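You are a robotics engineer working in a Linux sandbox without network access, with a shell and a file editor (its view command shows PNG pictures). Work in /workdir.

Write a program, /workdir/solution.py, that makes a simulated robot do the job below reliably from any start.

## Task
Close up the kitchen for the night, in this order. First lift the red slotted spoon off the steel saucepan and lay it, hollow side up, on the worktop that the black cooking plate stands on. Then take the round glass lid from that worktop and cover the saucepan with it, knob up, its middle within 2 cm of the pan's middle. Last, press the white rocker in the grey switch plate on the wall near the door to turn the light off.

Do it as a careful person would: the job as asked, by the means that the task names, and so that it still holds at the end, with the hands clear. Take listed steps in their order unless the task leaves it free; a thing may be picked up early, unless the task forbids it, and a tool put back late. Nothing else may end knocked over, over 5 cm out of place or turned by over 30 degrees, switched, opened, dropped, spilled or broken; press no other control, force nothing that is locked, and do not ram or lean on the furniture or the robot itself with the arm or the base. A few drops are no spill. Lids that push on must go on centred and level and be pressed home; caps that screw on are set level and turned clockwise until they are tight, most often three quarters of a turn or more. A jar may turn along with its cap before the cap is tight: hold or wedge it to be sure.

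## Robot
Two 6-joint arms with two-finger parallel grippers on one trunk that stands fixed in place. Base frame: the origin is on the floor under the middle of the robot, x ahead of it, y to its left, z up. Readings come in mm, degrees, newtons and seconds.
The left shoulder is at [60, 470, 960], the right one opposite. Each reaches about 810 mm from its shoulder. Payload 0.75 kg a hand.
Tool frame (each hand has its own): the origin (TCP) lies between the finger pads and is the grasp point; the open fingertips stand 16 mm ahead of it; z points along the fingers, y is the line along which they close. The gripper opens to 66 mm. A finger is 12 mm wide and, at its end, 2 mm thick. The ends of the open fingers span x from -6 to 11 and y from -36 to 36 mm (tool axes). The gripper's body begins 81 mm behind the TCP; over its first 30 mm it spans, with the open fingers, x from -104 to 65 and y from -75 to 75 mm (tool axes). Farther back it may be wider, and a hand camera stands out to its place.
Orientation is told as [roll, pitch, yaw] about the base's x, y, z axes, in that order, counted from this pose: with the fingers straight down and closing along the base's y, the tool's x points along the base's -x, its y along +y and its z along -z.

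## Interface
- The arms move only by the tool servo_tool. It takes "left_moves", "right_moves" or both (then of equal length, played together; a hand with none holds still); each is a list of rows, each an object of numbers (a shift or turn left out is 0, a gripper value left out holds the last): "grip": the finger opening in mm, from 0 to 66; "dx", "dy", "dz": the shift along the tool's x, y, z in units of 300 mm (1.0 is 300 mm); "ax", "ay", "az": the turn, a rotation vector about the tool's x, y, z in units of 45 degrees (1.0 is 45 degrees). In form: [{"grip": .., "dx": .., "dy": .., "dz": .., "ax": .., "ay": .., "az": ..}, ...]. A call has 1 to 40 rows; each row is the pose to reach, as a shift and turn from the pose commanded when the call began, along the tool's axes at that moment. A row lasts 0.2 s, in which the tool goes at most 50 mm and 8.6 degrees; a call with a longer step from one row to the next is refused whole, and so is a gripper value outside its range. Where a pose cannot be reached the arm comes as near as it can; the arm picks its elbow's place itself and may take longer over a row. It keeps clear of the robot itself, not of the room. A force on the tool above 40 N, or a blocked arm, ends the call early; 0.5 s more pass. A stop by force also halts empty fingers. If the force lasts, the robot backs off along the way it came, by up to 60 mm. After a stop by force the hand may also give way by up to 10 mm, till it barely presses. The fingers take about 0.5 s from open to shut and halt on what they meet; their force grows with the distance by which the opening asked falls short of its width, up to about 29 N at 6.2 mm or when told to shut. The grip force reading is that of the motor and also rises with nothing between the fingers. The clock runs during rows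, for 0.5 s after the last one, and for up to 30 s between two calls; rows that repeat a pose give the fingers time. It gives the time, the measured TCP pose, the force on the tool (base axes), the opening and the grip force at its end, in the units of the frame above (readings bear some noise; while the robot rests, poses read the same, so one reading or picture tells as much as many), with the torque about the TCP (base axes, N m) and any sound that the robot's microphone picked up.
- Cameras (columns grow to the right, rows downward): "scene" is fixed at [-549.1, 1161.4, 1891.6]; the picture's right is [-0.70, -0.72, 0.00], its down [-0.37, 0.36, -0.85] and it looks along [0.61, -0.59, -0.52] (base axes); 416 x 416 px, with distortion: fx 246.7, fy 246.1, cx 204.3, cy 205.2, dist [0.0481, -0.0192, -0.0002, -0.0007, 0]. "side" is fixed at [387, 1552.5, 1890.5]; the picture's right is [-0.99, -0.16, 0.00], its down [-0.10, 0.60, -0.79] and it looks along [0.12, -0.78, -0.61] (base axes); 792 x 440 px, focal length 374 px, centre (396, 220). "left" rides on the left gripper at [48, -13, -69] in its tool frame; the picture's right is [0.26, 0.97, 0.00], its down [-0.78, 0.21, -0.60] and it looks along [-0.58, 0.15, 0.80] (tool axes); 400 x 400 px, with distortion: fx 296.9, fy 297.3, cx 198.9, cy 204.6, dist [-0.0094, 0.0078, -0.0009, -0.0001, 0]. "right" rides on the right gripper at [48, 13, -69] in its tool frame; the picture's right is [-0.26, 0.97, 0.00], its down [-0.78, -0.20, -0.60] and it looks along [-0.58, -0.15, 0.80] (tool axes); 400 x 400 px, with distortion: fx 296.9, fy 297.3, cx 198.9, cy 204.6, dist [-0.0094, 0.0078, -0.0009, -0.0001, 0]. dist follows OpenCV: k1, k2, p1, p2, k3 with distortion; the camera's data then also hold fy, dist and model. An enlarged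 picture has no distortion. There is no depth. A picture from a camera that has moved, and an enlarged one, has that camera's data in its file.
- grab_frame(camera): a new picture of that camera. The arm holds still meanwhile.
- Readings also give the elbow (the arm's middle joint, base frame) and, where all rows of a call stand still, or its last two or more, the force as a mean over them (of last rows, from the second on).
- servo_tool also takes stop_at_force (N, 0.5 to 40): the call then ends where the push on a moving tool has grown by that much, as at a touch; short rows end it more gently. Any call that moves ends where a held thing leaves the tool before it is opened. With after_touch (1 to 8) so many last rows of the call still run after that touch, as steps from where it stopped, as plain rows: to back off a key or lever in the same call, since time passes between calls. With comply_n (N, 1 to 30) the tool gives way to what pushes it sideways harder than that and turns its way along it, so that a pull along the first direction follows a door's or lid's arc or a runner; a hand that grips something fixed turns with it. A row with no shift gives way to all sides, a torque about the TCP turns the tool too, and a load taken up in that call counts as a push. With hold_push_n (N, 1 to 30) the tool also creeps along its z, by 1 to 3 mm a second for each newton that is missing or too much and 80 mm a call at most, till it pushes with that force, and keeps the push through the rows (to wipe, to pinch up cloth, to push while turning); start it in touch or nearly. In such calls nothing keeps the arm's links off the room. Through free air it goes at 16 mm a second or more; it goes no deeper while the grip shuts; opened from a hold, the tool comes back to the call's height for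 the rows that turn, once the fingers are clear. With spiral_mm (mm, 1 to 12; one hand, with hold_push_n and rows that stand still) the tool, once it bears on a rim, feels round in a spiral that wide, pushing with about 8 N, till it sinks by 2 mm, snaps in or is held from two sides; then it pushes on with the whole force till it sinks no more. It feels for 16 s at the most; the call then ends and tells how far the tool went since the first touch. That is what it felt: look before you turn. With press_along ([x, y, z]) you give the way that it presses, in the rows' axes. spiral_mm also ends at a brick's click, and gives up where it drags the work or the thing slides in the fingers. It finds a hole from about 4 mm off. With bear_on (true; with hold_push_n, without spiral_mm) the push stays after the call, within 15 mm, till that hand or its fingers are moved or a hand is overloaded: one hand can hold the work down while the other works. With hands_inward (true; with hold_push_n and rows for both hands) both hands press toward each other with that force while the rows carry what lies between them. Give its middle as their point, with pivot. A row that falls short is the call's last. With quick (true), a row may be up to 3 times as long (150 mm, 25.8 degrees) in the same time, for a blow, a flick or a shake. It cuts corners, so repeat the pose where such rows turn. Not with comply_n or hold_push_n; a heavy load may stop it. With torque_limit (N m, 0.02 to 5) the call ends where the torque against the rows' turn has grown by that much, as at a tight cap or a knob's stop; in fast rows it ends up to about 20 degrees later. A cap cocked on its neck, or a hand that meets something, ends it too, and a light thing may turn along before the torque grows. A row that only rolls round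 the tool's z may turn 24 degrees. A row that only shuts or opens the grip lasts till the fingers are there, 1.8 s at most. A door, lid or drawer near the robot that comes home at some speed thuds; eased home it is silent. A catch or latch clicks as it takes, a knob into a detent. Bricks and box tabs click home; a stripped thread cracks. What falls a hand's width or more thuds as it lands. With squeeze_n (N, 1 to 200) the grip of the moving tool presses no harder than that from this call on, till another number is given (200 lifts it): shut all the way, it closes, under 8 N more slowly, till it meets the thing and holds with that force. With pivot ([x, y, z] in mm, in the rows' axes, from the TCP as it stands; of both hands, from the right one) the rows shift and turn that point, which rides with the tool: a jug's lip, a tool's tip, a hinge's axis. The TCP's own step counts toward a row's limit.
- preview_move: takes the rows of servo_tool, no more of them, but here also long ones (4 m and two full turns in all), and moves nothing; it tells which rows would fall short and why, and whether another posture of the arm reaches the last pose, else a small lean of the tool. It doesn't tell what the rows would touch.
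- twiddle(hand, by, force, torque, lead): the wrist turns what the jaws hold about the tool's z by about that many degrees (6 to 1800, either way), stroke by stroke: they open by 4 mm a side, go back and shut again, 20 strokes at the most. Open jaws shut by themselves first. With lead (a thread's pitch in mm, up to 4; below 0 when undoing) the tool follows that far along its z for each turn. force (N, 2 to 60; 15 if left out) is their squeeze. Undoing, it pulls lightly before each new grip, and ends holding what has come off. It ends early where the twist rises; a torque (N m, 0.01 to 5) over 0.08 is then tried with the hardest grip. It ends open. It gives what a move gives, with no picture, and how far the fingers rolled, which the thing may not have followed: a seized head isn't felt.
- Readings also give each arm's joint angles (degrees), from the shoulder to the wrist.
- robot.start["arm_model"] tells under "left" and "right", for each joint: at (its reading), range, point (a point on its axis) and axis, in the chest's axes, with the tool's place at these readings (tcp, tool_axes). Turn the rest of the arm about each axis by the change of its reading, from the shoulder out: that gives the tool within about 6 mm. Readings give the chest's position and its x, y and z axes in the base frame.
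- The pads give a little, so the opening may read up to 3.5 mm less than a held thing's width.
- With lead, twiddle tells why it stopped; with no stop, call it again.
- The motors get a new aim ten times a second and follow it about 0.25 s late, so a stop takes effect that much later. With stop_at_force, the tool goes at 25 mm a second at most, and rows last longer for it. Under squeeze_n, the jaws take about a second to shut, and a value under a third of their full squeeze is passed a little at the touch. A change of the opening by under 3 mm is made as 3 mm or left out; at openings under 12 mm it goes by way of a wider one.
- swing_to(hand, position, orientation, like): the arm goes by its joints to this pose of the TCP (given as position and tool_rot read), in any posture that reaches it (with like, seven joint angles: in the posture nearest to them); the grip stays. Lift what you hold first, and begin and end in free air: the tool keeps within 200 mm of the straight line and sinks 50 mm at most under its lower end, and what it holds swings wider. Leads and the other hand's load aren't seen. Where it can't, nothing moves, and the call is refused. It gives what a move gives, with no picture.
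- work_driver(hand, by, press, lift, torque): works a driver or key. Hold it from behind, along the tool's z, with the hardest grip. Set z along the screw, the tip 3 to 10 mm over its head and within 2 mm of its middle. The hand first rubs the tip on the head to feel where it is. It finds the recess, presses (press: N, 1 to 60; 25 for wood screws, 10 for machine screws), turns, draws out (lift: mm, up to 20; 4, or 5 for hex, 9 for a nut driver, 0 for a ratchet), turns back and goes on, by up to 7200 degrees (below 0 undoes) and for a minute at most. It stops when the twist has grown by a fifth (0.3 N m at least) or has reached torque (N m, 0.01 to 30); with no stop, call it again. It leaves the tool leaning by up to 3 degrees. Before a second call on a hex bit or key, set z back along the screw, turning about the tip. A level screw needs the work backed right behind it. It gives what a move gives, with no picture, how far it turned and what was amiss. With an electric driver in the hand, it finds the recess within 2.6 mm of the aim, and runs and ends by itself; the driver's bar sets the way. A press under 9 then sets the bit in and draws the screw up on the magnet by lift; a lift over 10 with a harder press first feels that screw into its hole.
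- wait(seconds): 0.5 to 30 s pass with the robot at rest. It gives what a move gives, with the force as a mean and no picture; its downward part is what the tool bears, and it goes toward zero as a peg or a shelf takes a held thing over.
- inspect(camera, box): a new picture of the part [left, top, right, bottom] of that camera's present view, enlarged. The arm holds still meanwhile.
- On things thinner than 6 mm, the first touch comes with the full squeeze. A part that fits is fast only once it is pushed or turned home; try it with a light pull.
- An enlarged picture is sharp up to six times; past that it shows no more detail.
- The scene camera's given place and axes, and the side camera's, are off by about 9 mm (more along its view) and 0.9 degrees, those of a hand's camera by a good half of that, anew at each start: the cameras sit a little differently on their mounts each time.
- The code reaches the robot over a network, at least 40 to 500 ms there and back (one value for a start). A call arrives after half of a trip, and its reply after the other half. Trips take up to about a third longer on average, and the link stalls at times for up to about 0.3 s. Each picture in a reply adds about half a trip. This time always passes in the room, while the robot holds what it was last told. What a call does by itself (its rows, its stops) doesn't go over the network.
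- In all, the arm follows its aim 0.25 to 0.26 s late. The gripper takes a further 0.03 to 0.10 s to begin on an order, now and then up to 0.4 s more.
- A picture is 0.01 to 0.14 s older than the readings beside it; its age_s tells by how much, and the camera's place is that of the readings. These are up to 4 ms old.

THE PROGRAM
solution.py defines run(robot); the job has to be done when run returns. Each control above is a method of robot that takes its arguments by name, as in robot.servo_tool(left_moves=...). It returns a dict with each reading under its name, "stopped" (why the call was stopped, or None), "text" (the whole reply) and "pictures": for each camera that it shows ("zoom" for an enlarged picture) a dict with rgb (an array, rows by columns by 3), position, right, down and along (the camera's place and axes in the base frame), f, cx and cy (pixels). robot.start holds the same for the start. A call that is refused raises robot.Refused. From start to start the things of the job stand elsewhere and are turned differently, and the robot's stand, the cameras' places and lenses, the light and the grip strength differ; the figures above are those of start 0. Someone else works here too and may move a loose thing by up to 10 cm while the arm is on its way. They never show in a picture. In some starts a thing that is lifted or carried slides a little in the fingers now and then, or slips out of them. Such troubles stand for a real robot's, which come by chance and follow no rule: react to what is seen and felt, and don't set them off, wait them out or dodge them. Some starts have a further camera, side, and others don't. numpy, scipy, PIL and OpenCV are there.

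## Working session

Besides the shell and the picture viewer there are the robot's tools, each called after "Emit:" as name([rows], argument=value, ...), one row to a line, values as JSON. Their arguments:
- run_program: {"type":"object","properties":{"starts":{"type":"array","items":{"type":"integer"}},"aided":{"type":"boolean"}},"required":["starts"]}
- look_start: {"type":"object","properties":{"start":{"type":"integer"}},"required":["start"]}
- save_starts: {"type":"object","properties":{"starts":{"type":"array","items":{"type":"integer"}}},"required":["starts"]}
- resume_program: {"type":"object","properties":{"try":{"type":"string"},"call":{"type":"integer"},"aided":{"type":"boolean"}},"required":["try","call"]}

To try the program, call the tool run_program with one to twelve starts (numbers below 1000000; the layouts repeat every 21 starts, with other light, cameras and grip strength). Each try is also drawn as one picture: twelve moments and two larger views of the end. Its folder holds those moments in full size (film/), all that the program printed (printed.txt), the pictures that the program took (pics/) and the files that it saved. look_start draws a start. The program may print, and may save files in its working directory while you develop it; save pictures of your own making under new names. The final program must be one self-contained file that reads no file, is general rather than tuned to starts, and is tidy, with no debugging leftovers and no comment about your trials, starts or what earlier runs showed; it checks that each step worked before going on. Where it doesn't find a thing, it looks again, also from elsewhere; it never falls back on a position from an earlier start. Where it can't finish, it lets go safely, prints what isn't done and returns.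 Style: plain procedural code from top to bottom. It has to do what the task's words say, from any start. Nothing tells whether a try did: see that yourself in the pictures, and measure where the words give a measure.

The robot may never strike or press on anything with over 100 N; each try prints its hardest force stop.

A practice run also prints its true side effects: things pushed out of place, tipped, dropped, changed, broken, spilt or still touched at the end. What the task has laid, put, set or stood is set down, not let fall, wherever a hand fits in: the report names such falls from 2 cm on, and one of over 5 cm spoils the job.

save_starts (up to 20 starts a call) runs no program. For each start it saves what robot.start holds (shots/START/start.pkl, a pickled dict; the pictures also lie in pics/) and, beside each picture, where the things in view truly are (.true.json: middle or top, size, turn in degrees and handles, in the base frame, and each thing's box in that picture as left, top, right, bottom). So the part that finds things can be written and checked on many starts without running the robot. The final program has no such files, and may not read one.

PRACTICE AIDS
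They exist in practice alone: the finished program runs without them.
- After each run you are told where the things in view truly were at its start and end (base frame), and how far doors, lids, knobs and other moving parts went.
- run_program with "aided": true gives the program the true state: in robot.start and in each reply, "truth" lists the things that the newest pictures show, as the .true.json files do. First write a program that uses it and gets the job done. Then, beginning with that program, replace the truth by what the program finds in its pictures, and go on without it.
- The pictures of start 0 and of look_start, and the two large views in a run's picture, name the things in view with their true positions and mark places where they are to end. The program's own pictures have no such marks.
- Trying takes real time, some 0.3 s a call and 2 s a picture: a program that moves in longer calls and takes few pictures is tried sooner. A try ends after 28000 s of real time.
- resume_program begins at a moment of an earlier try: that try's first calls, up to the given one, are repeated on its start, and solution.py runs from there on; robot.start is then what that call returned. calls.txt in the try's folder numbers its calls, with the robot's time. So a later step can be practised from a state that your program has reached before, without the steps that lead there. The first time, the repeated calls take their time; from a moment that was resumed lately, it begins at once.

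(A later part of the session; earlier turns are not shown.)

```bash
cd /workdir; cat src/30_see.py src/40_find.py
```

```text
# ---------------------------------------------------------------- fitting shapes to pictures

def axes_of(picture):
    U, _, V = np.linalg.svd(np.array([picture['right'], picture['down'], picture['along']], float).T)
    return U @ V


def look(arm):
    """A picture of the hand's camera without distortion, with its edge maps and the arm's joints."""
    picture = arm['robot'].grab_frame(camera=arm['side'])['pictures'][arm['side']]
    K = np.array([[picture['f'], 0, picture['cx']], [0, picture.get('fy', picture['f']), picture['cy']], [0, 0, 1.0]])
    size = picture['rgb'].shape[1::-1]
    maps = cv2.initUndistortRectifyMap(K, np.array(picture.get('dist', np.zeros(5)), float), None, K, size, cv2.CV_32FC1)
    rgb = cv2.remap(picture['rgb'].astype(np.float32), *maps, cv2.INTER_LINEAR, borderMode=cv2.BORDER_REPLICATE)
    rgb = cv2.GaussianBlur(rgb, (0, 0), 0.7)
    red = (rgb[..., 0] - rgb[..., 1]) / (rgb[..., 0] + rgb[..., 1] + 40)
    R = axes_of(picture) @ arm['axes'].T
    q = nearest(arm, picture['position'] - R @ arm['eye'], R, arm['q'], 3)
    view = dict(arm=arm, q=arm['q'] if q is None else q, width=arm['width'], K=K, size=size, rgb=rgb,
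                grey=np.log(rgb.mean(2) + 25), red=2 * (red - np.median(red)), hidden=np.zeros(red.shape, bool))
    for name in ('grey', 'red'):
        soft = cv2.GaussianBlur(view[name], (0, 0), 1.3)
        slope = np.dstack(np.gradient(soft)[::-1])
        view[name + ' slope'] = slope / np.sqrt((slope ** 2).sum(2, keepdims=True) + 0.02 ** 2)
    return view


def without_fingers(view, grow=4):
    masks = [cover(view, eye_of(view['arm']), finger(view['width'], side, -58), grow) for side in (1, -1)]
    return dict(view, hidden=view['hidden'] | masks[0] | masks[1])


def eye_of(arm):
    """The camera's place and axes in the tool frame."""
    return arm['eye'] + arm['mount'][:3], spin(arm['mount'][3:]) @ arm['axes']


def camera_of(view):
    p, R = fk(view['arm'], view['q'] + view['arm']['off'])[:2]
    eye, axes = eye_of(view['arm'])
    return p + R @ eye, R @ axes


def project(view, camera, points):
    d = (points - camera[0]) @ camera[1]
    depth = np.maximum(d[..., 2:], 1.0)
    return d[..., :2] / depth * np.diag(view['K'])[:2] + view['K'][:2, 2], d[..., 2]


def sample(image, uv):
    uv = np.clip(uv, -9, 9999).astype(np.float32)
    return cv2.remap(image, uv[..., 0], uv[..., 1], cv2.INTER_LINEAR, borderMode=cv2.BORDER_REPLICATE)


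def pixel(view, uv):
    """Row and column indices of places in a picture, and which of them are in plain sight."""
    inside = ((uv > 4) & (uv < np.array(view['size']) - 5)).all(-1)
    at = np.where(inside[..., None], uv + 0.5, 0).astype(int)
    at = at[..., 1], at[..., 0]
    return at, inside & ~view['hidden'][at]


def hull_of(view, camera, cloud):
    uv, depth = project(view, camera, cloud)
    front = np.flatnonzero(depth > 6)
    if len(front) < 3:
        return front[:0], uv[:0], depth[:0]
    order = front[cv2.convexHull(uv[front].astype(np.float32), returnPoints=False)[:, 0]]
    return order, uv[order], depth[order]


def cover(view, camera, cloud, grow=0):
    mask = np.zeros(view['grey'].shape, np.uint8)
    uv = hull_of(view, camera, cloud)[1]
    if len(uv):
        cv2.fillConvexPoly(mask, np.round(uv).astype(np.int32), 1)
    return cv2.dilate(mask, np.ones((2 * grow + 1,) * 2, np.uint8)) > 0


def outline(view, camera, cloud, gap=5.0):
    """Points on the silhouette of a convex part, their pixels and the outward normals there."""
    order, uv, depth = hull_of(view, camera, cloud)
    if len(order) < 3:
        return np.zeros((0, 3)), np.zeros((0, 2)), np.zeros((0, 2))
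    side = np.roll(uv, -1, 0) - uv
    length = norm(side) + 1e-9
    ends = np.cumsum(length)
    count = int(np.clip(ends[-1] / gap, 8, 1500))
    at = (np.arange(count) + 0.5) * ends[-1] / count
    k = np.searchsorted(ends, at)
    nxt = (k + 1) % len(order)
    t = (at - ends[k] + length[k]) / length[k]
    pixels = uv[k] + side[k] * t[:, None]
    t = t * depth[k] / (t * depth[k] + (1 - t) * depth[nxt])
    points = cloud[order[k]] + (cloud[order[nxt]] - cloud[order[k]]) * t[:, None]
    return points, pixels, side[k][:, ::-1] * [1, -1] / length[k][:, None]


def find_edges(image, uv, normals, reach, sign):
    """For each point the best edge along its normal: the distance to it, and its strength."""
    t = np.arange(-reach - 1.5, reach + 1.6, 0.5)
    spots = uv[:, None] + t[None, :, None] * normals[:, None]
    aside = (normals[:, ::-1] * [1, -1])[:, None]
    profile = sum(sample(image, spots + k * aside) for k in (-1.5, 0, 1.5)) / 3
    slope = (profile[:, 4:] - profile[:, :-4]) / 2
    slope = slope * sign if sign else abs(slope)
    a, b, c = slope[:, :-2], slope[:, 1:-1], slope[:, 2:]
    t = t[3:-3]
    worth = np.where((b >= a) & (b > c) & (b > 0), np.sqrt(abs(b)) * np.exp(-0.5 * (t / reach) ** 2), 0)
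    pick = (np.arange(len(uv)), worth.argmax(1))
    a, b, c = a[pick], b[pick], c[pick]
    shift = t[pick[1]] + 0.25 * np.clip((a - c) / np.minimum(a - 2 * b + c, -1e-9), -1, 1)
    return shift, np.where(worth[pick] > 0, b, 0)


def match(view, camera, shape, reach):
    """Pairs the outline of a shape with edges: model points, their edges' planes and which were found."""
    points, planes, found, parts = [np.zeros((0, 3))], [np.zeros((0, 3))], [np.zeros(0, bool)], [np.zeros(0, int)]
    for number, (cloud, channel, sign) in enumerate(shape):
        spots, uv, normals = outline(view, camera, cloud)
        seen = pixel(view, uv)[1]
        if not seen.any():
            continue
        spots, uv, normals = spots[seen], uv[seen], normals[seen]
        depth = project(view, camera, spots)[1]
        slack = np.maximum(1, 200 / depth)
        shift, strength = find_edges(view[channel], uv, normals, reach * min(np.median(slack), 3), sign)
        lines = np.c_[normals, -(normals * uv).sum(1) - shift]
        points.append(spots)
        planes.append(lines @ view['K'] / (depth * slack)[:, None])
        found.append(strength > 0.015)
        parts.append(np.full(len(spots), number))
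    return [np.concatenate(each) for each in (points, planes, found, parts)]


def track(view, camera, shape, start, prior, spread, reaches=(5, 4, 3, 2.5, 2, 2)):
    """Pulls a pose onto the picture's edges, held to `prior` by `spread` (mm and degrees)."""
    by = np.r_[start[0] - prior[0], turn_between(prior[1], start[1])]
    hold = 1 / np.array(spread, float) ** 2
    for reach in reaches:
        points, planes, found, parts = match(view, within(shifted(prior, by), camera), shape, reach)
        pull = planes @ camera[1].T
        for _ in range(3):
            pose = shifted(prior, by)
            miss = ((points @ pose[1].T + pose[0] - camera[0]) * pull).sum(1)
            weight = found / (1 + (miss * 3 / reach) ** 2) / 2
            J = np.c_[pull, np.radians(np.cross(points, pull @ pose[1]))]
            by = by - np.linalg.solve(J.T @ (J * weight[:, None]) + np.diag(hold), J.T @ (weight * miss) + hold * by)
    good = found & (abs(miss) < 1.0)
    shares = np.bincount(parts, good, len(shape)) / (np.bincount(parts, minlength=len(shape)) + 3.0)
    return dict(pose=shifted(prior, by), shares=shares, count=good.sum(), points=points[good], planes=planes[good])


def rate(view, camera, shape, places, R):
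    """How well the edges of a picture fit a shape at each of many places, up to 1."""
    origins = ((places - camera[0]) @ camera[1]).astype(np.float32)[:, None]
    focal, middle = np.diag(view['K'])[:2].astype(np.float32), view['K'][:2, 2].astype(np.float32)
    total, weight = np.zeros(len(places)), 12.0
    for cloud, channel, sign in shape:
        points, uv, normals = outline(view, within((places.mean(0), R), camera), cloud, 3)
        keep = np.flatnonzero((abs(uv - middle) < middle + 30).all(1))
        keep = keep[np.linspace(0, len(keep) - 1, min(len(keep), 24)).astype(int)]
        d = origins + (points[keep] @ R.T @ camera[1]).astype(np.float32)
        at, seen = pixel(view, d[..., :2] / np.maximum(d[..., 2:], 1) * focal + middle)
        slope = view[channel + ' slope'][at]
        across = (slope * normals[keep].astype(np.float32)).sum(-1)
        fit = sign * across * abs(across) if sign else 2 * across ** 2 - (slope ** 2).sum(-1)
        total += (fit * seen).sum(1)
        weight = weight + 0.8 * seen.sum(1)
    return total / weight


def best_fit(view, camera, shape, places, turns, spread, about=np.zeros(3)):
    """The best of the poses that put the shape's point `about` at one of the places, refined."""
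    if not len(places):
        return None
    scores = np.array([rate(view, camera, shape, places - R @ about, R) for R in turns])
    best = None
    for _ in range(3):
        i, j = np.unravel_index(scores.argmax(), scores.shape)
        start = places[j] - turns[i] @ about, turns[i]
        fit = track(view, camera, shape, start, start, spread)
        fit['score'] = rate(view, camera, shape, fit['pose'][0][None], fit['pose'][1])[0]
        if best is None or fit['score'] > best['score']:
            best = fit
        scores[:, norm(places - places[j]) < 14] = -1
    return best


def under_pixels(view, camera, mask, normal, levels):
    """Where the rays through a mask's pixels meet the planes at these levels along `normal`."""
    rows, columns = np.nonzero(mask[::3, ::3])
    rays = np.c_[3 * columns, 3 * rows, np.ones(len(rows))] @ np.linalg.inv(view['K']).T @ camera[1].T
    depth = (np.array(levels, float)[:, None] - camera[0] @ normal) / (rays @ normal + 1e-9)
    return (camera[0] + rays * depth[..., None])[(depth > 60) & (depth < 900)]


def fit_mount(arm, views):
    """Finds the camera's true place on the hand from the dark fingers in its pictures."""
    view = dict(views[0], grey=np.max([each['grey'] for each in views], 0))
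    camera = arm['eye'], arm['axes']
    shape = [(finger(view['width'], side, -22), 'grey', 1) for side in (1, -1)]
    points, _, normals = map(np.vstack, zip(*[outline(view, camera, part[0]) for part in shape]))
    shifts = block(*[np.arange(-12, 13, 1.5)] * 3)
    uv = project(view, camera, points + shifts[:, None])[0]
    soft = cv2.GaussianBlur(view['grey'], (0, 0), 2)
    start = shifts[(sample(soft, uv + 4 * normals) - sample(soft, uv - 4 * normals)).mean(1).argmax()], np.eye(3)
    fit = track(view, camera, shape, start, start, [3, 3, 3, 0.01, 0.01, 0.01], (4, 3, 2, 1.5, 1))
    arm['mount'] = arm['seat'] = np.r_[-fit['pose'][0], 0, 0, 0]


def sighting(view, fit, doubt):
    """Boils a fit down to six linear conditions on the thing's pose in the camera's frame.

    The fit's distance is doubted by `doubt` mm, and its tilt in proportion.
    """
    p, R = within(camera_of(view), fit['pose'])
    planes, points = fit['planes'], fit['points']
    tilting = np.radians(np.cross(points @ R.T, planes))
    Q = np.linalg.qr(np.c_[planes, tilting])[0]
    panning = np.radians(np.cross(points @ R.T + p, planes))
    play = Q.T @ np.c_[planes, 0.25 * panning, doubt * planes @ p / norm(p), doubt / 5 * tilting]
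    terms = (planes[:, :, None] * np.c_[points, np.ones(len(points))][:, None]).reshape(-1, 12)
    return view, np.linalg.solve(np.linalg.cholesky(2 * np.eye(6) + play @ play.T), Q.T @ terms)


def calibrate(arm, things):
    """Fits the joints' offsets, the camera's mount and the things' poses to all sightings."""
    free = [0, 1, 3, 4, 5, 6]
    spread = np.concatenate([[2, 2, 2, 3, 3, 3, 1.2, 1, 1.2, 0.5, 0.5, 0.5]] + [thing['spread'] for thing in things])

    def misses(x):
        by = (x * spread).reshape(-1, 6)
        arm['off'][free], arm['mount'] = by[0], arm['seat'] + by[1]
        out = []
        for thing, change in zip(things, by[2:]):
            thing['pose'] = shifted(thing['prior'], change)
            for view, rows in thing['sightings']:
                p, R = within(camera_of(view), thing['pose'])
                out.append(rows @ np.c_[R, p].ravel())
        return np.array(out)

    x, weights = np.zeros(len(spread)), 1.0
    for lenience in (300, 100, 30, 15, 15):
        x = least_squares(lambda x: np.r_[x, (misses(x) * weights).ravel()], x, method='lm', ftol=1e-5).x
        weights = 1 / np.sqrt(1 + norm(misses(x))[:, None] ** 2 / lenience)


# ---------------------------------------------------------------- finding the things

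def plain_view(view, name):
    """The view without the fingers, a held lid's dark and steel parts, or a spoon in the way."""
    view = without_fingers(view)
    arm = view['arm']
    if name != 'spoon':
        view['hidden'] |= cv2.dilate(view['red'], np.ones((5, 5))) > 0.4
    if name == 'pan' and arm['load'] and arm['load'][0] == 'lid':
        camera = within(arm['load'][1], eye_of(arm))
        view['hidden'] |= cover(view, camera, np.r_[ring(12, 18), ring(21, 40), ring(19, 48)], 3)
        view['hidden'] |= (cover(view, camera, np.r_[ring(91, 1), ring(91, -3), ring(81, -9)], 3)
                           & ~(cover(view, camera, ring(76, 2)) & cover(view, camera, ring(76, -9))))
    return view


def trusted(fit, score=0.4, count=30):
    return fit is not None and fit['score'] > score and fit['count'] >= count


def find_anywhere(view, name, heights):
    """Searches a whole picture for a thing at any of these heights."""
    view, camera = plain_view(view, name), camera_of(view)
    turns, about, seeds, spread = [np.eye(3)], np.zeros(3), ~view['hidden'], [30, 30, 20, 5, 5, 0.01]
    if name == 'lid':
        about, seeds = KNOB, seeds & (view['grey'] < np.median(view['grey']))
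    if name == 'spoon':
        about, seeds = BOWL[:32].mean(0), cv2.GaussianBlur(view['red'], (0, 0), 5) > 0.35
        turns, spread = [turn('z', yaw) for yaw in range(0, 360, 4)], [30, 30, 20, 10, 5, 10]
    places = under_pixels(view, camera, seeds, UP, np.array(heights) + about[2])
    fit = best_fit(view, camera, SHAPES[name], places, turns, spread, about)
    return fit if trusted(fit, 0.47, 45) and fit['score'] * fit['count'] > 32 else None


def find_near(view, name, pose, span, spread=(8, 8, 3, 1, 1)):
    """Searches a picture for a thing within `span` of a pose."""
    view, camera = plain_view(view, name), camera_of(view)
    step = max(1.5, span / 14, norm(pose[0] - camera[0]) / 150)
    across = np.arange(-(span // step), span // step + 1) * step
    places = pose[0] + block(across, across, across[abs(across) < 2 * spread[2]])
    turns, spread = [pose[1]], np.r_[spread, 0.01]
    if name == 'spoon':
        turns, spread[3:] = [turn('z', yaw) @ pose[1] for yaw in range(-6, 7, 2)], (8, spread[4] + 1, 5)
    return best_fit(view, camera, SHAPES[name], places, turns, spread)


def find_held(view, name, held):
    """The pose of a held thing in the tool frame, or None where the picture doesn't tell."""
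    across = np.arange(-9, 9.1, 1.5)
    if name == 'lid':
        pinch, rolls, spread = KNOB, np.arange(-21, 21.1, 3), [4, 4, 4, 4, 4, 0.01]
    else:
        pinch, rolls, spread = -held[0] @ held[1] * [1, 0, 0] - 3 * UP, [0], [4, 2, 4, 15, 5, 3]
    places = (held[0] + held[1] @ pinch) * [1, 0, 1] + block(across, [-1, 1], across)
    level = np.cross([0, 1, 0], held[1][:, 2])
    turns = [turn('y', swing) @ spin(roll * level) @ held[1] for swing in np.arange(-30, 30.1, 2) for roll in rolls]
    fit = best_fit(without_fingers(view), eye_of(view['arm']), HELD_SHAPES[name], places, turns, spread, pinch)
    return fit['pose'] if trusted(fit, 0.36) else None


def with_handle(views, world):
    """The pan's pose, turned so that its x runs along its handle."""
    turns, scores = [turn('z', yaw) for yaw in np.arange(0, 360, 1.5)], 0
    for view in views:
        view, camera = without_fingers(view), camera_of(view)
        for cloud, _, _ in SHAPES['spoon']:
            view['hidden'] |= cover(view, within(world['spoon'], camera), cloud, 4)
        places = world['pan'][0] + block([-1, 1], [-1, 1], [0])
        scores = scores + np.array([max(rate(view, camera, SHAPES['handle'], places, R).max(), 0) for R in turns])
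    return world['pan'][0], turns[np.argmax(scores)]


CELL = 4.0
CELLS = block(np.arange(150, 1000, CELL), np.arange(100, 1300, CELL), [WORKTOP]).reshape(213, 300, 3)


def depth_in(mask):
    return CELL * cv2.distanceTransform(mask.astype(np.uint8), cv2.DIST_L2, 5)


def map_worktop(views, world):
    """Maps, for each cell of the worktop, the distance to the cooking plate and to anything but bare top."""
    votes = np.zeros((4,) + CELLS.shape[:2])
    for view in views:
        view, camera = without_fingers(view, 12), camera_of(view)
        view['hidden'] |= cover(view, within(world['pan'], camera), np.r_[ring(90, 0), ring(86, -89)], 6)
        for name, frame in (('spoon', 'spoon'), ('handle', 'pan')):
            for cloud, _, _ in SHAPES[name]:
                view['hidden'] |= cover(view, within(world[frame], camera), cloud, 8)
        at, seen = pixel(view, project(view, camera, CELLS)[0])
        rgb = cv2.GaussianBlur(view['rgb'], (0, 0), 1.5) + 10
        shade = rgb / np.median(rgb[view['grey'] > np.percentile(view['grey'], 65)], 0)
        dark = shade.mean(2) < 0.42
        tinted = np.ptp(shade, axis=2) > 0.25 * shade.mean(2)
        edged = cv2.dilate(norm(view['grey slope']), np.ones((3, 3))) > 0.62
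        votes += np.array([seen, dark[at] & ~tinted[at], (dark | tinted | edged)[at], edged[at]]) * seen
    seen, (dark, taken, edged) = votes[0] > 0, votes[1:] / np.maximum(votes[0], 1)
    from_lid, from_pan = ((CELLS - world[name][0])[..., :2] for name in ('lid', 'pan'))

    plate = ((dark > 0.5) | ~seen) & (norm(from_lid) > 100) & (norm(from_pan) < 330)
    plate = cv2.morphologyEx(plate.astype(np.uint8), cv2.MORPH_OPEN, np.ones((5, 5))) > 0
    under_pan = plate & (norm(from_pan) < 260) & (abs(from_pan[..., 1]) < 50)
    limit = min(world['lid'][0][0] - 80, CELLS[under_pan, 0].min(initial=np.inf) - 25)
    front = front_edge(edged, seen, world['lid'][0][1] - 120, limit)
    world['plate'] = depth_in(~plate | (front < 0))

    patches = cv2.connectedComponents(((taken >= 0.5) | ~seen).astype(np.uint8))[1]
    specks = np.bincount(patches.ravel())[patches] < 25
    bare = ((patches == 0) | specks) & (front > 0) & (from_pan[..., 1] > -60)
    fields = cv2.connectedComponents((depth_in(bare) > 10).astype(np.uint8))[1]
    by_lid = np.isin(fields, fields[(abs(norm(from_lid) - 115) < 12) & (fields > 0)])
    world['bare'] = depth_in(bare) * by_lid


def front_edge(edged, seen, middle, limit):
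    """How far each cell lies behind the worktop's front edge, the last long line before x = limit."""
    x, y = CELLS[..., 0], CELLS[..., 1] - middle
    beside = seen & (abs(y) < 260)
    lines = []
    for skew in np.radians(np.arange(-7, 7.1, 0.5)):
        row = ((x + skew * y)[beside] // CELL).astype(int)
        share = np.bincount(row, edged[beside]) / (np.bincount(row) + 15)
        lines += [(share[k], (k + 0.5) * CELL, skew) for k in range(min(len(share), int(limit // CELL)))]
    best = max(lines)[0]
    last = max(at for share, at, _ in lines if share >= 0.7 * best)
    _, at, skew = max(each for each in lines if last - 20 < each[1] <= last)
    return x + skew * y - at - CELL


def on_map(field, points):
    at = np.clip(np.round((points[..., :2] - CELLS[0, 0, :2]) / CELL).astype(int), 0, np.array(field.shape) - 1)
    return field[at[..., 0], at[..., 1]]
```

```bash
cd /workdir; cat src/50_plan.py
```

```text
# ---------------------------------------------------------------- planning

# With the elbow bent less than this, the joints' friction alone reads as nearly the force limit.
STRETCHED = 55
# Things as balls (x, y, z, radius) in their own frames; the hand's include a margin.
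BODY = [(35, 0, -100, 42), (48, -13, -75, 28), (-78, 0, -100, 40), (-85, 0, -135, 42), (0, 50, -100, 40),
        (0, -50, -100, 40), (0, 0, -150, 50), (0, 0, -200, 55)]
FINGER = [(2, 11, 6), (4, -5, 11), (9, -25, 18), (14, -52, 27)]
TIPS = np.r_[finger(38, 1, -20), finger(38, -1, -20)]
BALLS = {'spoon': np.array([(x, 0, -3, 13) for x in range(-150, 70, 30)]
                           + [(x, y, 6, 16) for x, y in ((85, 0), (112, 18), (112, -18), (145, 0))], float),
         'lid': np.c_[ring(82, -1, count=20), np.full(20, 8.0)]}


def posts_of(world, target):
    """What stands about, as upright prisms: the ends of a stroke, a ring radius, half a width, the top."""
    pan, lid, spoon = world['pan'], world['lid'], world['spoon']
    posts = [(pan, 0, 0, 86, 3, 0), (pan, 0, 0, 0, 86, -84), (pan, 95, 245, 0, 14, 8)]
    if target != 'lid':
        posts += [(lid, 0, 0, 0, 90, 5), (lid, 0, 0, 0, 50, 22), (lid, 0, 0, 0, 20, 49)]
    if target != 'spoon':
        posts += [(spoon, -150, 70, 0, 13, 8), (spoon, 95, 128, 0, 33, 19)]
    return np.array([[*(p + a * R[:, 0])[:2], *((b - a) * R[:2, 0]), around, half, p[2] + max(a * R[2, 0], b * R[2, 0]) + top]
                     for (p, R), a, b, around, half, top in posts])


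def clearance(arm, world, posts, path, width, load=None):
    """The room that the forearm, the hand and its load have at each posture of a path."""
    tool = np.array(BODY + [(0, side * (width / 2 + y), z, r) for y, z, r in FINGER for side in (1, -1)], float)
    if load:
        name, (p, R) = load
        tool = np.r_[tool, np.c_[p + BALLS[name][:, :3] @ R.T, BALLS[name][:, 3] + 20]]
    balls = []
    for q in path:
        p, R, elbow, wrist = fk(arm, q)
        balls += [np.c_[p + tool[:, :3] @ R.T, tool[:, 3]], np.c_[np.linspace(elbow, wrist, 5), np.full(5, 45)]]
    balls = np.vstack(balls)
    offset = balls[:, None, :2] - posts[:, :2]
    along = np.clip((offset * posts[:, 2:4]).sum(2) / (norm(posts[:, 2:4]) ** 2 + 1e-9), 0, 1)
    aside = abs(norm(offset - along[..., None] * posts[:, 2:4]) - posts[:, 4]) - posts[:, 5]
    aside = np.c_[aside, on_map(world['plate'], balls)]
    above = balls[:, 2:3] - np.r_[posts[:, 6], PLATE_TOP + 3]
    room = np.hypot(np.maximum(aside, 0), np.maximum(above, 0)).min(1)
    room = np.where(balls[:, 3] > 20, np.minimum(room, balls[:, 2] - WORKTOP), room) - balls[:, 3]
    return room.reshape(len(path), -1).min(1)


def inward(arm, p):
    return -unit(heading(p - arm['shoulder']))


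def way_out(arm, q, direction, length):
    """Postures that leave straight in a direction, then bend toward the shoulder as far as the reach needs."""
    p = fk(arm, q)[0]
    first = line(arm, q, p + 13 * direction, step=5)
    for pull in (0, 0.4, 0.8, 1.5) if first else ():
        rest = line(arm, first[-1], p + length * direction + pull * (length - 13) * inward(arm, p))
        if rest and strain(rest[-1]) < np.inf:
            return first + rest
    return None


def strain(q):
    """How awkward a posture of the left arm is."""
    if abs(q[0]) > 100 or q[3] < 25 or abs(q[4]) > 115 or q[5] < 14:
        return np.inf
    return 0.02 * abs(q[4]) + 0.2 * max(0, abs(q[6]) - 150) + 0.15 * max(0, 30 - q[5]) + 0.25 * max(0, 40 - q[3])


def choose(arm, world, target, options, width):
    """The cheapest of the options (cost, hand pose) that the open hand can reach, lift from and back out of."""
    posts, best, least = posts_of(world, target), None, np.inf
    for cost, (p, R) in sorted(options, key=lambda option: option[0]):
        if cost >= least:
            break
        for q in ik(arm, p, R, 5):
            total = cost + strain(q) + 0.1 * max(0, abs(q[6] - arm['q'][6]) - 250)
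            total += 0.2 * max(0, STRETCHED - q[3]) * (target == 'lid')
            if total >= least or clearance(arm, world, posts, [q], width)[0] < 0:
                continue
            up, back = way_out(arm, q, UP, 40), way_out(arm, q, -R[:, 2], 55)
            room = clearance(arm, world, posts, (up + back)[::2], width).min() if up and back else -1
            total += 0.2 * max(0, 15 - room)
            if room >= 0 and total < least:
                best, least = dict(q=q, pose=(p, R), up=up, back=back), total
    return best


def raised(arm, q, height):
    """A posture with the same tool rotation at least this high, drawn in as far as the reach needs."""
    p, R = fk(arm, q)[:2]
    for pull in range(0, 300, 15):
        above = nearest(arm, np.r_[p[:2], max(p[2], height)] + pull * inward(arm, p), R, q, 75)
        if above is not None and above[3] > STRETCHED and above[5] > 10:
            return above
    return q


def route(arm, world, goal, need):
    """The lowest path to a posture that keeps this much room, or as much as its ends allow."""
    start, load = joints(arm), arm['load']
    posts = posts_of(world, load[0] if load else None)
    routes = [[]]
    for height in (1060, 1120, 1180, 1240, 1300):
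        first, last = raised(arm, start, height), raised(arm, goal, height)
        routes += [[first], [last], [first, last]]
    best, most = None, -np.inf
    for stops in routes:
        path = [start]
        for stop in stops + [goal]:
            path += blend(arm, path[-1], stop, 20 if load else 30)
        room = clearance(arm, world, posts, path, arm['width'], load)
        places = np.array([fk(arm, q)[0] for q in path])
        ramps = [room[end] - 3 + 0.2 * np.maximum(norm(places - places[end]) - 30, 0) for end in (0, -1)]
        spare = (room - np.minimum(np.minimum(*ramps), need)).min()
        if spare > most:
            best, most = path, spare
        if spare >= 0:
            break
    return [q for a, b in zip(best, best[1:]) for q in blend(arm, a, b, 8 if load and a[3] < STRETCHED else 31)]


def travel(arm, world, goal, close=np.inf):
    """Moves to a posture by a clear route; after a stop it goes on by a higher one."""
    for need in (25, 45, 65, 85, 85):
        if not go(arm, route(arm, world, goal, need), close):
            return
    raise RuntimeError('the arm was stopped on its way again and again')


def viewpoint(arm, target, distance, roll, tilts, aside=0):
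    """A posture from which the camera has the target above the fingers in its picture, or None."""
    ray = arm['axes'] @ [0, -0.22, 1]
    for away, tilt, _ in block(distance + np.arange(0, 181, 45), tilts, [0]):
        R = tool_frame(heading(target - arm['shoulder']) + aside, tilt, roll)
        p = target - R @ (arm['eye'] + away * ray)
        for q in ik(arm, p, R, 4):
            if strain(q) < np.inf and q[3] > 35 and p[2] > REST['pan'] + 110:
                return q
    return None


def spoon_grasps(world):
    """Options (cost, hand pose) for pinching the spoon by its handle; its flat shaft would roll."""
    p, R = world['spoon']
    level = turn('z', heading(R[:, 0])) @ turn('y', -math.degrees(math.asin(R[2, 0])))
    body, options = np.array(BODY), []
    for tilt, side, flip in block(range(-60, 61, 5), range(-42, 43, 6), [0, 180]):
        T = level @ turn('z', flip) @ turn('x', side) @ turn('y', -tilt) @ DOWN
        low = max(0, (body[:, 3] - body[:, :3] @ T[2]).max() - 8)
        for back, short, _ in block([51, 58, 72, 86, 100, 120], [3, 8], [0]):
            grasp = p + R @ [-back, 0, -2.5]
            short = max(short, (WORKTOP + 1 - grasp[2] - (TIPS @ T[2]).min()) / -T[2, 2])
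            cost = 0.05 * abs(back - 58) + 0.03 * abs(tilt - 20) + 0.15 * abs(side) + flip / 20 + 0.5 * short + 0.4 * low
            if short < 13:
                options.append((cost, (grasp - short * T[:, 2], T)))
    return options


def lid_grasps(arm, world):
    """Options (cost, hand pose) for taking the lid by its knob, at tilts that also reach the pan."""
    p, R = world['lid']
    seated, options = world['pan'][0] + LID_SEAT * UP + KNOB, []
    for tilt in range(20, 66, 5):
        if choose(arm, world, 'lid', knob_grasps(arm, seated, tilt - 4), 66):
            options += [(cost + 0.15 * tilt, hand) for cost, hand in knob_grasps(arm, p + R @ KNOB, tilt)]
    return options


def knob_grasps(arm, knob, tilt):
    frames = {aside: tool_frame(heading(knob - arm['shoulder']) + aside, tilt) for aside in range(-45, 46, 15)}
    return [(0.05 * abs(aside), (knob - 2 * T[:, 2], T)) for aside, T in frames.items()]


def spoon_places(arm, world):
    """Options (cost, hand pose) for laying the held spoon, hollow side up, on bare worktop."""
    held = arm['load'][1]
    spots = CELLS[::3, ::3][world['bare'][::3, ::3] > 20]
    options = []
    for yaw in range(0, 360, 8):
        R = turn('z', yaw)
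        balls = spots[:, None] + BALLS['spoon'][:, :3] @ R.T
        room = np.minimum(on_map(world['bare'], balls), norm(balls[..., :2] - world['lid'][0][:2]) - 90)
        room = (room - BALLS['spoon'][:, 3]).min(1)
        swing = abs(wrap(yaw - heading((pose_of(arm)[1] @ held[1])[:, 0])))
        costs = 0.25 * np.maximum(55 - room, 0) + 0.01 * norm(spots - world['pan'][0]) + 0.02 * swing
        for dip in (0, 12, -12, 25, -25):
            p, T = hand_for((np.zeros(3), R @ turn('y', dip)), held)
            p[2] = max(2 - (TIPS @ T.T)[:, 2].min(), 9 - 3 * T[2, 2])
            reach = norm(spots + p - arm['hand'] * T[:, 2] - arm['shoulder']) < arm['upper'] + arm['fore'] - 5
            options += [(costs[k] + 0.7 * abs(dip), (spots[k] + p, T)) for k in np.flatnonzero(reach & (room > 8))]
    return options


def lid_places(arm, world, above):
    """Options (cost, hand pose) for holding the lid level this far above its seat on the pan."""
    held, seat = arm['load'][1], world['pan'][0] + (LID_SEAT + above) * UP
    radial = heading(seat - arm['shoulder'])
    facing = heading(held[1][2])
    options = []
    for aside in range(-45, 46, 5):
        for dip in (0, -3, -6, -10):
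            R = turn('z', radial + aside) @ turn('y', dip) @ turn('z', -facing)
            options.append((0.05 * abs(aside) + 2 * abs(dip), hand_for((seat, R), held)))
    return options
```

```bash
cd /workdir; cat src/60_task.py src/70_switch.py
```

```text
# ---------------------------------------------------------------- the job

# Hand poses from which the worktop is scanned: azimuth and distance from the shoulder, height, tilt.
SCAN = [(-5, 410, 1300, 55), (15, 420, 1290, 45), (35, 460, 1280, 42), (52, 500, 1260, 46)]
WIDER_SCAN = [(65, 520, 1260, 55), (40, 540, 1300, 65), (20, 500, 1330, 68), (-5, 480, 1330, 68), (-25, 430, 1300, 55)]
# Looks that tell the joints' offsets apart: at what, from how far, with which roll, tilts and turn aside.
CLOSE_LOOKS = [('lid', 380, 90, range(15, 70, 5), 25), ('lid', 400, 0, range(10, 60, 5), -10),
               ('pan', 310, 0, range(15, 60, 5), 15), ('pan', 300, 90, range(35, 80, 5), -25),
               ('pan', 350, 165, range(35, 90, 5), 0)]
OPENING = {'spoon': 46, 'lid': 66}
HELD_WIDTH = {'spoon': (10, 29), 'lid': (30, 44)}


def scan_posture(arm, azimuth, out, height, tilt):
    p = arm['shoulder'] * [1, 1, 0] + out * unit(azimuth) + height * UP
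    return min(ik(arm, p, tool_frame(azimuth, tilt, 165)), key=strain)


def look_from(arm, q):
    if follow(arm, blend(arm, joints(arm), q, 35)):
        raise RuntimeError('the arm was stopped on its way to a look')
    return look(arm)


def settle(arm, views, world):
    """Calibrates the arm on the things in these views. Gives their poses, or None if one was hardly seen."""
    for span, doubt, spread in ((45, 20, (30, 30, 15, 5, 5)), (10, 5, (6, 6, 3, 1, 1)), (5, 2, (4, 4, 2, 1, 1))):
        things = []
        for name in REST:
            p, R = world[name]
            fits = [(view, find_near(view, name, world[name], span, spread)) for view in views]
            things.append(dict(prior=(np.r_[p[:2], REST[name]], turn('z', heading(R[:, 0]))),
                               spread=[50, 50, 2, 8, 2, 10] if name == 'spoon' else [50, 50, 0.7, 0.3, 0.3, 0.01],
                               sightings=[sighting(view, fit, doubt) for view, fit in fits if trusted(fit, 0.45, 45)]))
        if not any(thing['sightings'] for thing in things):
            return None
        calibrate(arm, things)
        world = {name: thing['pose'] for name, thing in zip(REST, things)}
    return world if all(len(thing['sightings']) > 1 for thing in things) else None


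def survey(arm):
    """Finds the spoon, the pan under it, the lid and the bare worktop, and calibrates the arm on them."""
    follow(arm, blend(arm, joints(arm), raised(arm, joints(arm), 1260)))
    scans, close, finds = [], [], {'lid': [], 'spoon': []}
    for poses in (SCAN, WIDER_SCAN, SCAN[::-1]):
        fresh = [look_from(arm, scan_posture(arm, *each)) for each in poses]
        scans += fresh
        fit_mount(arm, scans)
        for name in finds:
            fits = [find_anywhere(view, name, REST[name] + np.arange(-30, 31, 15)) for view in fresh]
            finds[name] += [fit for fit in fits if fit]
        if not all(finds.values()):
            continue
        rough = {name: max(fits, key=lambda fit: fit['score'] * fit['count'])['pose'] for name, fits in finds.items()}
        rough['pan'] = rough['spoon'][0] + rough['spoon'][1] @ [20, 0, -10], np.eye(3)
        postures = [viewpoint(arm, rough[name][0], *how) for name, *how in CLOSE_LOOKS]
        close += [look_from(arm, q) for q in postures if q is not None]
        world = settle(arm, scans + close, rough)
        if world:
            world['pan'] = with_handle(scans + close, world)
            map_worktop(scans + close, world)
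            return world
    raise RuntimeError('the spoon, the pan and the lid were not all found')


def seek(arm, world, name):
    """Looks for a thing from above, first where it last was, then over the whole worktop."""
    first = viewpoint(arm, world[name][0], 300, 165, range(30, 90, 5))
    postures = [first] * (first is not None) + [scan_posture(arm, *each) for each in SCAN + WIDER_SCAN]
    heights = [REST[name]] if name == 'pan' else np.r_[world[name][0][2], np.arange(WORKTOP + 8, REST['pan'] + 20, 22)]
    for q in postures:
        travel(arm, world, q)
        view = look(arm)
        fit = find_anywhere(view, name, heights)
        if fit:
            world[name] = fit['pose']
            if name == 'pan':
                world[name] = with_handle([view], world)
            return
    raise RuntimeError('the %s is nowhere to be seen' % name)


def holds(arm):
    low, high = HELD_WIDTH[arm['load'][0]]
    return low < arm['width'] < high


def let_go(arm, world, width):
    """Opens the fingers and backs the hand out along them."""
    if arm['load']:
        name, held = arm['load']
        p, R = pose_of(arm)
        world[name], arm['load'] = (p + R @ held[0], R @ held[1]), None
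    grip(arm, width)
    p, R = pose_of(arm)
    way = way_out(arm, joints(arm), -R[:, 2], 55) or line(arm, joints(arm), p + 30 * UP + 50 * inward(arm, p))
    follow(arm, way or blend(arm, joints(arm), raised(arm, joints(arm), p[2] + 60)))
    grip(arm, 66)


def check_load(arm):
    """Notes how the load now sits in the fingers. Gives the view of it, or None if it is lost."""
    if not holds(arm):
        return None
    name, held = arm['load']
    view = look(arm)
    arm['load'] = name, find_held(view, name, held) or held
    return view


def pick_up(arm, world, name, lift=True):
    """Takes a thing, with a last look from just before it, and lifts it clear."""
    for _ in range(8):
        options = spoon_grasps(world) if name == 'spoon' else lid_grasps(arm, world)
        plan = choose(arm, world, name, options, OPENING[name])
        if not plan:
            raise RuntimeError('the %s lies where the hand cannot take it' % name)
        travel(arm, world, plan['back'][-1], 3)
        fit = find_near(look(arm), name, world[name], 12)
        if not trusted(fit):
            seek(arm, world, name)
            continue
        hand = within(world[name], plan['pose'])
        p = fit['pose'][0] + fit['pose'][1] @ hand[0]
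        world[name] = fit['pose']
        plan = choose(arm, world, name, [(0, (p, plan['pose'][1]))], OPENING[name])
        if not plan or abs(plan['back'][-1] - joints(arm)).max() > 30:
            continue
        grip(arm, OPENING[name])
        if not go(arm, plan['back'][::-1] + [plan['q']]):
            arm['load'], arm['taken'] = (name, within(pose_of(arm), world[name])), plan
            grip(arm, 0)
            if holds(arm) and lift and follow(arm, plan['up']) and holds(arm):
                follow(arm, blend(arm, joints(arm), raised(arm, joints(arm), p[2] + 40), 6))
            if holds(arm) and (not lift or check_load(arm)):
                return
        give_up_load(arm, world)
        seek(arm, world, name)
    raise RuntimeError('the %s could not be picked up' % name)


def give_up_load(arm, world):
    """Frees the hand after a failure; what it still holds goes back to where it was taken from."""
    if arm['load'] and holds(arm):
        plan = arm['taken']
        if norm(pose_of(arm)[0] - plan['pose'][0]) > 70:
            travel(arm, world, plan['up'][-1])
        follow(arm, blend(arm, joints(arm), plan['q'], 6), learn=False)
    let_go(arm, world, np.clip(arm['width'] + 18, 46, 66))


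def spoon_lies_well(world):
    p, R = world['spoon']
    balls = p + BALLS['spoon'][:, :3] @ R.T
    return p[2] < WORKTOP + 20 and abs(R[2, 0]) < 0.08 and slant(R) < 35 and on_map(world['bare'], balls).min() > 4


def lay_spoon(arm, world):
    for _ in range(5):
        pick_up(arm, world, 'spoon')
        plan = None
        for _ in range(3):
            last, plan = plan, choose(arm, world, 'spoon', spoon_places(arm, world), 38)
            if not plan:
                raise RuntimeError('there is no room for the spoon on the worktop')
            if last and norm(plan['pose'][0] - last['pose'][0]) < 40 and abs(plan['q'] - last['q']).max() < 15:
                break
            travel(arm, world, plan['up'][-1], 4)
            if not check_load(arm):
                break
        laid = holds(arm)
        if laid:
            go(arm, blend(arm, joints(arm), plan['up'][2], 10))
            follow(arm, plan['up'][1::-1] + [plan['q']], learn=False)
            laid = holds(arm)
        let_go(arm, world, 38)
        seek(arm, world, 'spoon')
        if laid and spoon_lies_well(world):
            return
        seek(arm, world, 'lid')
    raise RuntimeError('the spoon does not lie well on the worktop')


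def bring_lid(arm, world):
    """Carries the lid over the pan, sighting that through the glass. Gives the plan for setting it down."""
    back, sighted = 0, False
    for tries in range(10):
        plan = choose(arm, world, 'lid', lid_places(arm, world, 1.5), 66)
        if not plan:
            raise RuntimeError('the lid cannot be brought over the pan')
        (p, R), q = plan['pose'], plan['up'][-1]
        if sighted and abs(q - joints(arm)).max() < 4 + tries:
            return plan
        if back:
            q = raised(arm, min(ik(arm, p + back * inward(arm, p), R) + [q], key=strain), p[2] + 0.6 * back)
        travel(arm, world, q, 5)
        view = check_load(arm)
        if not view:
            return None
        fit = find_near(view, 'pan', world['pan'], 12)
        if not trusted(fit, 0.6):
            fit = max(fit, find_near(view, 'pan', world['pan'], 110), key=lambda fit: fit['score'])
        if trusted(fit, 0.5, 45):
            world['pan'], back, sighted = fit['pose'], 0, back == 0
        else:
            back, sighted = (back + 100) % 400, False
    raise RuntimeError('the pan was not found under the lid')


def lid_sits(world, most_slant, most_offset):
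    p, R = world['lid']
    offset = p - world['pan'][0] - LID_SEAT * UP
    return slant(R) < most_slant and norm(offset[:2]) < most_offset and abs(offset[2]) < 10


def slide_home(arm, world):
    """Slides a lid that has caught on the pan's rim into its seat."""
    pick_up(arm, world, 'lid', lift=False)
    offset = (world['lid'][0] - world['pan'][0]) * [1, 1, 0]
    path = line(arm, joints(arm), pose_of(arm)[0] - 1.1 * offset, step=2)
    if path:
        follow(arm, path, learn=False)
    let_go(arm, world, 66)
    seek(arm, world, 'lid')


def cover_pan(arm, world):
    for _ in range(5):
        pick_up(arm, world, 'lid')
        plan = bring_lid(arm, world)
        if plan:
            go(arm, plan['up'][:1:-1], 1.5)
            follow(arm, plan['up'][1::-1] + [plan['q']], learn=False)
        let_go(arm, world, 66)
        seek(arm, world, 'lid')
        for _ in range(2):
            if lid_sits(world, 6, 14) and not lid_sits(world, 1.1, 14):
                slide_home(arm, world)
        if lid_sits(world, 4, 12):
            return
    raise RuntimeError('the lid does not sit on the pan')


# The right arm's way to a posture that faces the wall: it leans back over its shoulder before it turns.
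UPRIGHT = np.array([0.0, -45, 0, 100, 0, 70, 0])
LEANING = np.array([0.0, -71, 0, 97, 0, 99, 0])
FACING = np.array([-90.0, -71, 0, 97, 0, 99, 0])
ON_WALL = turn('z', 180) @ turn('x', 90)
OFF_WALL = ON_WALL[:, 2]


def find_rocker(arm):
    """Turns to the wall and looks along it for the white rocker. Gives its middle."""
    for q in (UPRIGHT, LEANING, FACING):
        swing(arm, q)
    views = []
    for turned, nod in ((0, 0), (-22, 0), (22, 0), (0, -18), (0, 15), (-45, 0), (45, 0)):
        views.append(look_from(arm, FACING + [turned, 0, 0, 0, 0, nod, 0]))
        fit_mount(arm, views)
        view, camera = without_fingers(views[-1]), camera_of(views[-1])
        seeds = ~view['hidden'] & (view['grey'] > np.median(view['grey']) - 0.4)
        places = under_pixels(view, camera, seeds, OFF_WALL, arm['shoulder'][1] - np.arange(80, 400, 14))
        fit = best_fit(view, camera, SHAPES['rocker'], places, [ON_WALL], [20, 20, 20, 8, 5, 5])
        if trusted(fit, 0.45, 22) and fit['shares'][0] > 0.65:
            return fit['pose'][0]
    raise RuntimeError('the light switch was not found')


def sight_switch(arm, rocker, R):
    """The rocker's middle as seen from close by, where the plate may shine as bright as the rocker."""
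    across = np.arange(-36, 37, 2.0)
    for gap, above in ((60, 40), (45, 25), (70, 55), (50, 10)):
        path = line(arm, joints(arm), before_spot(rocker + above * UP, R, gap), R)
        if path and not go(arm, path, 4):
            view = without_fingers(look(arm))
            places = rocker + block(across, np.arange(-21, 22, 3), across)
            fit = best_fit(view, camera_of(view), SHAPES['switch'], places, [ON_WALL], [10, 10, 10, 3, 4, 4])
            if trusted(fit, 0.45, 80):
                return fit['pose'][0]
    raise RuntimeError('the light switch was not seen from close by')


def before_spot(spot, R, gap):
    """Where the TCP stands when the fingertips are this far before a spot of the wall."""
    back = OFF_WALL - R[:, 2]
    return spot - R @ [2.7, 0, 16] + gap * back / (back @ OFF_WALL)


def wall_room(arm, q, spot):
    """The room that the hand's body, and the elbow, keep from the wall."""
    p, R, elbow, _ = fk(arm, q)
    body = np.array(BODY)
    return ((p + body[:, :3] @ R.T - spot) @ OFF_WALL - body[:, 3]).min(), (elbow - spot) @ OFF_WALL - 50


def reach_out(arm, q):
    """How far the wrist stands before the shoulder's upright axis; on it the arm cannot be steered."""
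    return (fk(arm, q)[3] - arm['shoulder']) @ unit(arm['sign'] * q[0])


def switch_route(arm, spot):
    """The stops from the leaning posture to one from which the fingers can press a spot of the wall."""
    best, most = None, 0
    for azimuth, tilt, _ in block(range(-130, -49, 5), range(52, 130, 5), [0]):
        R = tool_frame(azimuth, tilt)
        for q in ik(arm, before_spot(spot, R, 0), R, 6) if -R[:, 2] @ OFF_WALL > 0.72 else ():
            way = [q] + [nearest(arm, before_spot(spot, R, gap), R, q, 50) for gap in (30, 60)]
            if any(each is None or each[5] < 20 or abs(each[0]) > 80 or abs(each[4]) > 140 for each in way):
                continue
            side = np.sign(reach_out(arm, q))
            hand, elbow = np.min([wall_room(arm, each, spot) for each in way], 0)
            limits = np.delete(np.minimum(way - arm['range'][:, 0], arm['range'][:, 1] - way), 2, 1).min()
            worth = min(min(side * reach_out(arm, each) for each in way), 4 * hand, elbow, 7 * limits,
                        15 * (min(each[1] for each in way) + 81), 95)
            worth -= 25 * (1 + R[:, 2] @ OFF_WALL)
            if worth > most:
                best, most = [UPRIGHT, way[2] + [40, 0, 0, 0, 0, 0, 0]] * int(side > 0) + [way[2]], worth
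    if best is None:
        raise RuntimeError('the switch is out of reach')
    return best


def brightness(robot):
    return robot.grab_frame(camera='scene')['pictures']['scene']['rgb'].mean()


def press(arm, spot, R):
    """Presses a spot of the wall in short steps till it clicks or stands firm. Tells whether it clicked."""
    for gap in (35, 15):
        path = line(arm, joints(arm), before_spot(spot, R, gap), R, 5)
        if not path or go(arm, path, 1.5):
            return 'click' in arm['heard']
    for gap in np.arange(12, -20, -1.5):
        path = line(arm, joints(arm), before_spot(spot, R, 0) + gap * OFF_WALL, R)
        if not path or follow(arm, path, learn=False) or 'click' in arm['heard'] or arm['force'] @ OFF_WALL > 20:
            break
    return 'click' in arm['heard']


def switch_off(arm):
    lit = brightness(arm['robot'])
    rocker = find_rocker(arm)
    route = switch_route(arm, rocker + 16 * UP)
    for q in [LEANING] + route:
        swing(arm, q)
    R = fk(arm, route[-1])[1]
    for above in (16, 19, -16, 13):
        rocker = sight_switch(arm, rocker, R)
        grip(arm, 0)
        clicked = press(arm, rocker + above * UP, R)
        follow(arm, line(arm, joints(arm), before_spot(rocker + above * UP, R, 60), R) or route[-1:])
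        grip(arm, 66)
        if brightness(arm['robot']) < 0.7 * lit:
            return
        if clicked:
            break
    raise RuntimeError('the light did not go out')


def run(robot):
    left, right = make_arm(robot, 'left'), make_arm(robot, 'right')
    undone = ['laying the spoon on the worktop', 'covering the pan', 'turning the light off']
    world = None
    try:
        world = survey(left)
        lay_spoon(left, world)
        undone.pop(0)
        cover_pan(left, world)
        undone.pop(0)
        switch_off(right)
        print('Done: the spoon lies on the worktop, the lid is on the pan and the light is off.')
    except (RuntimeError, robot.Refused) as trouble:
        print('Not done: %s. Reason: %s.' % (', '.join(undone), trouble))
        if left['load']:
            give_up_load(left, world)
```

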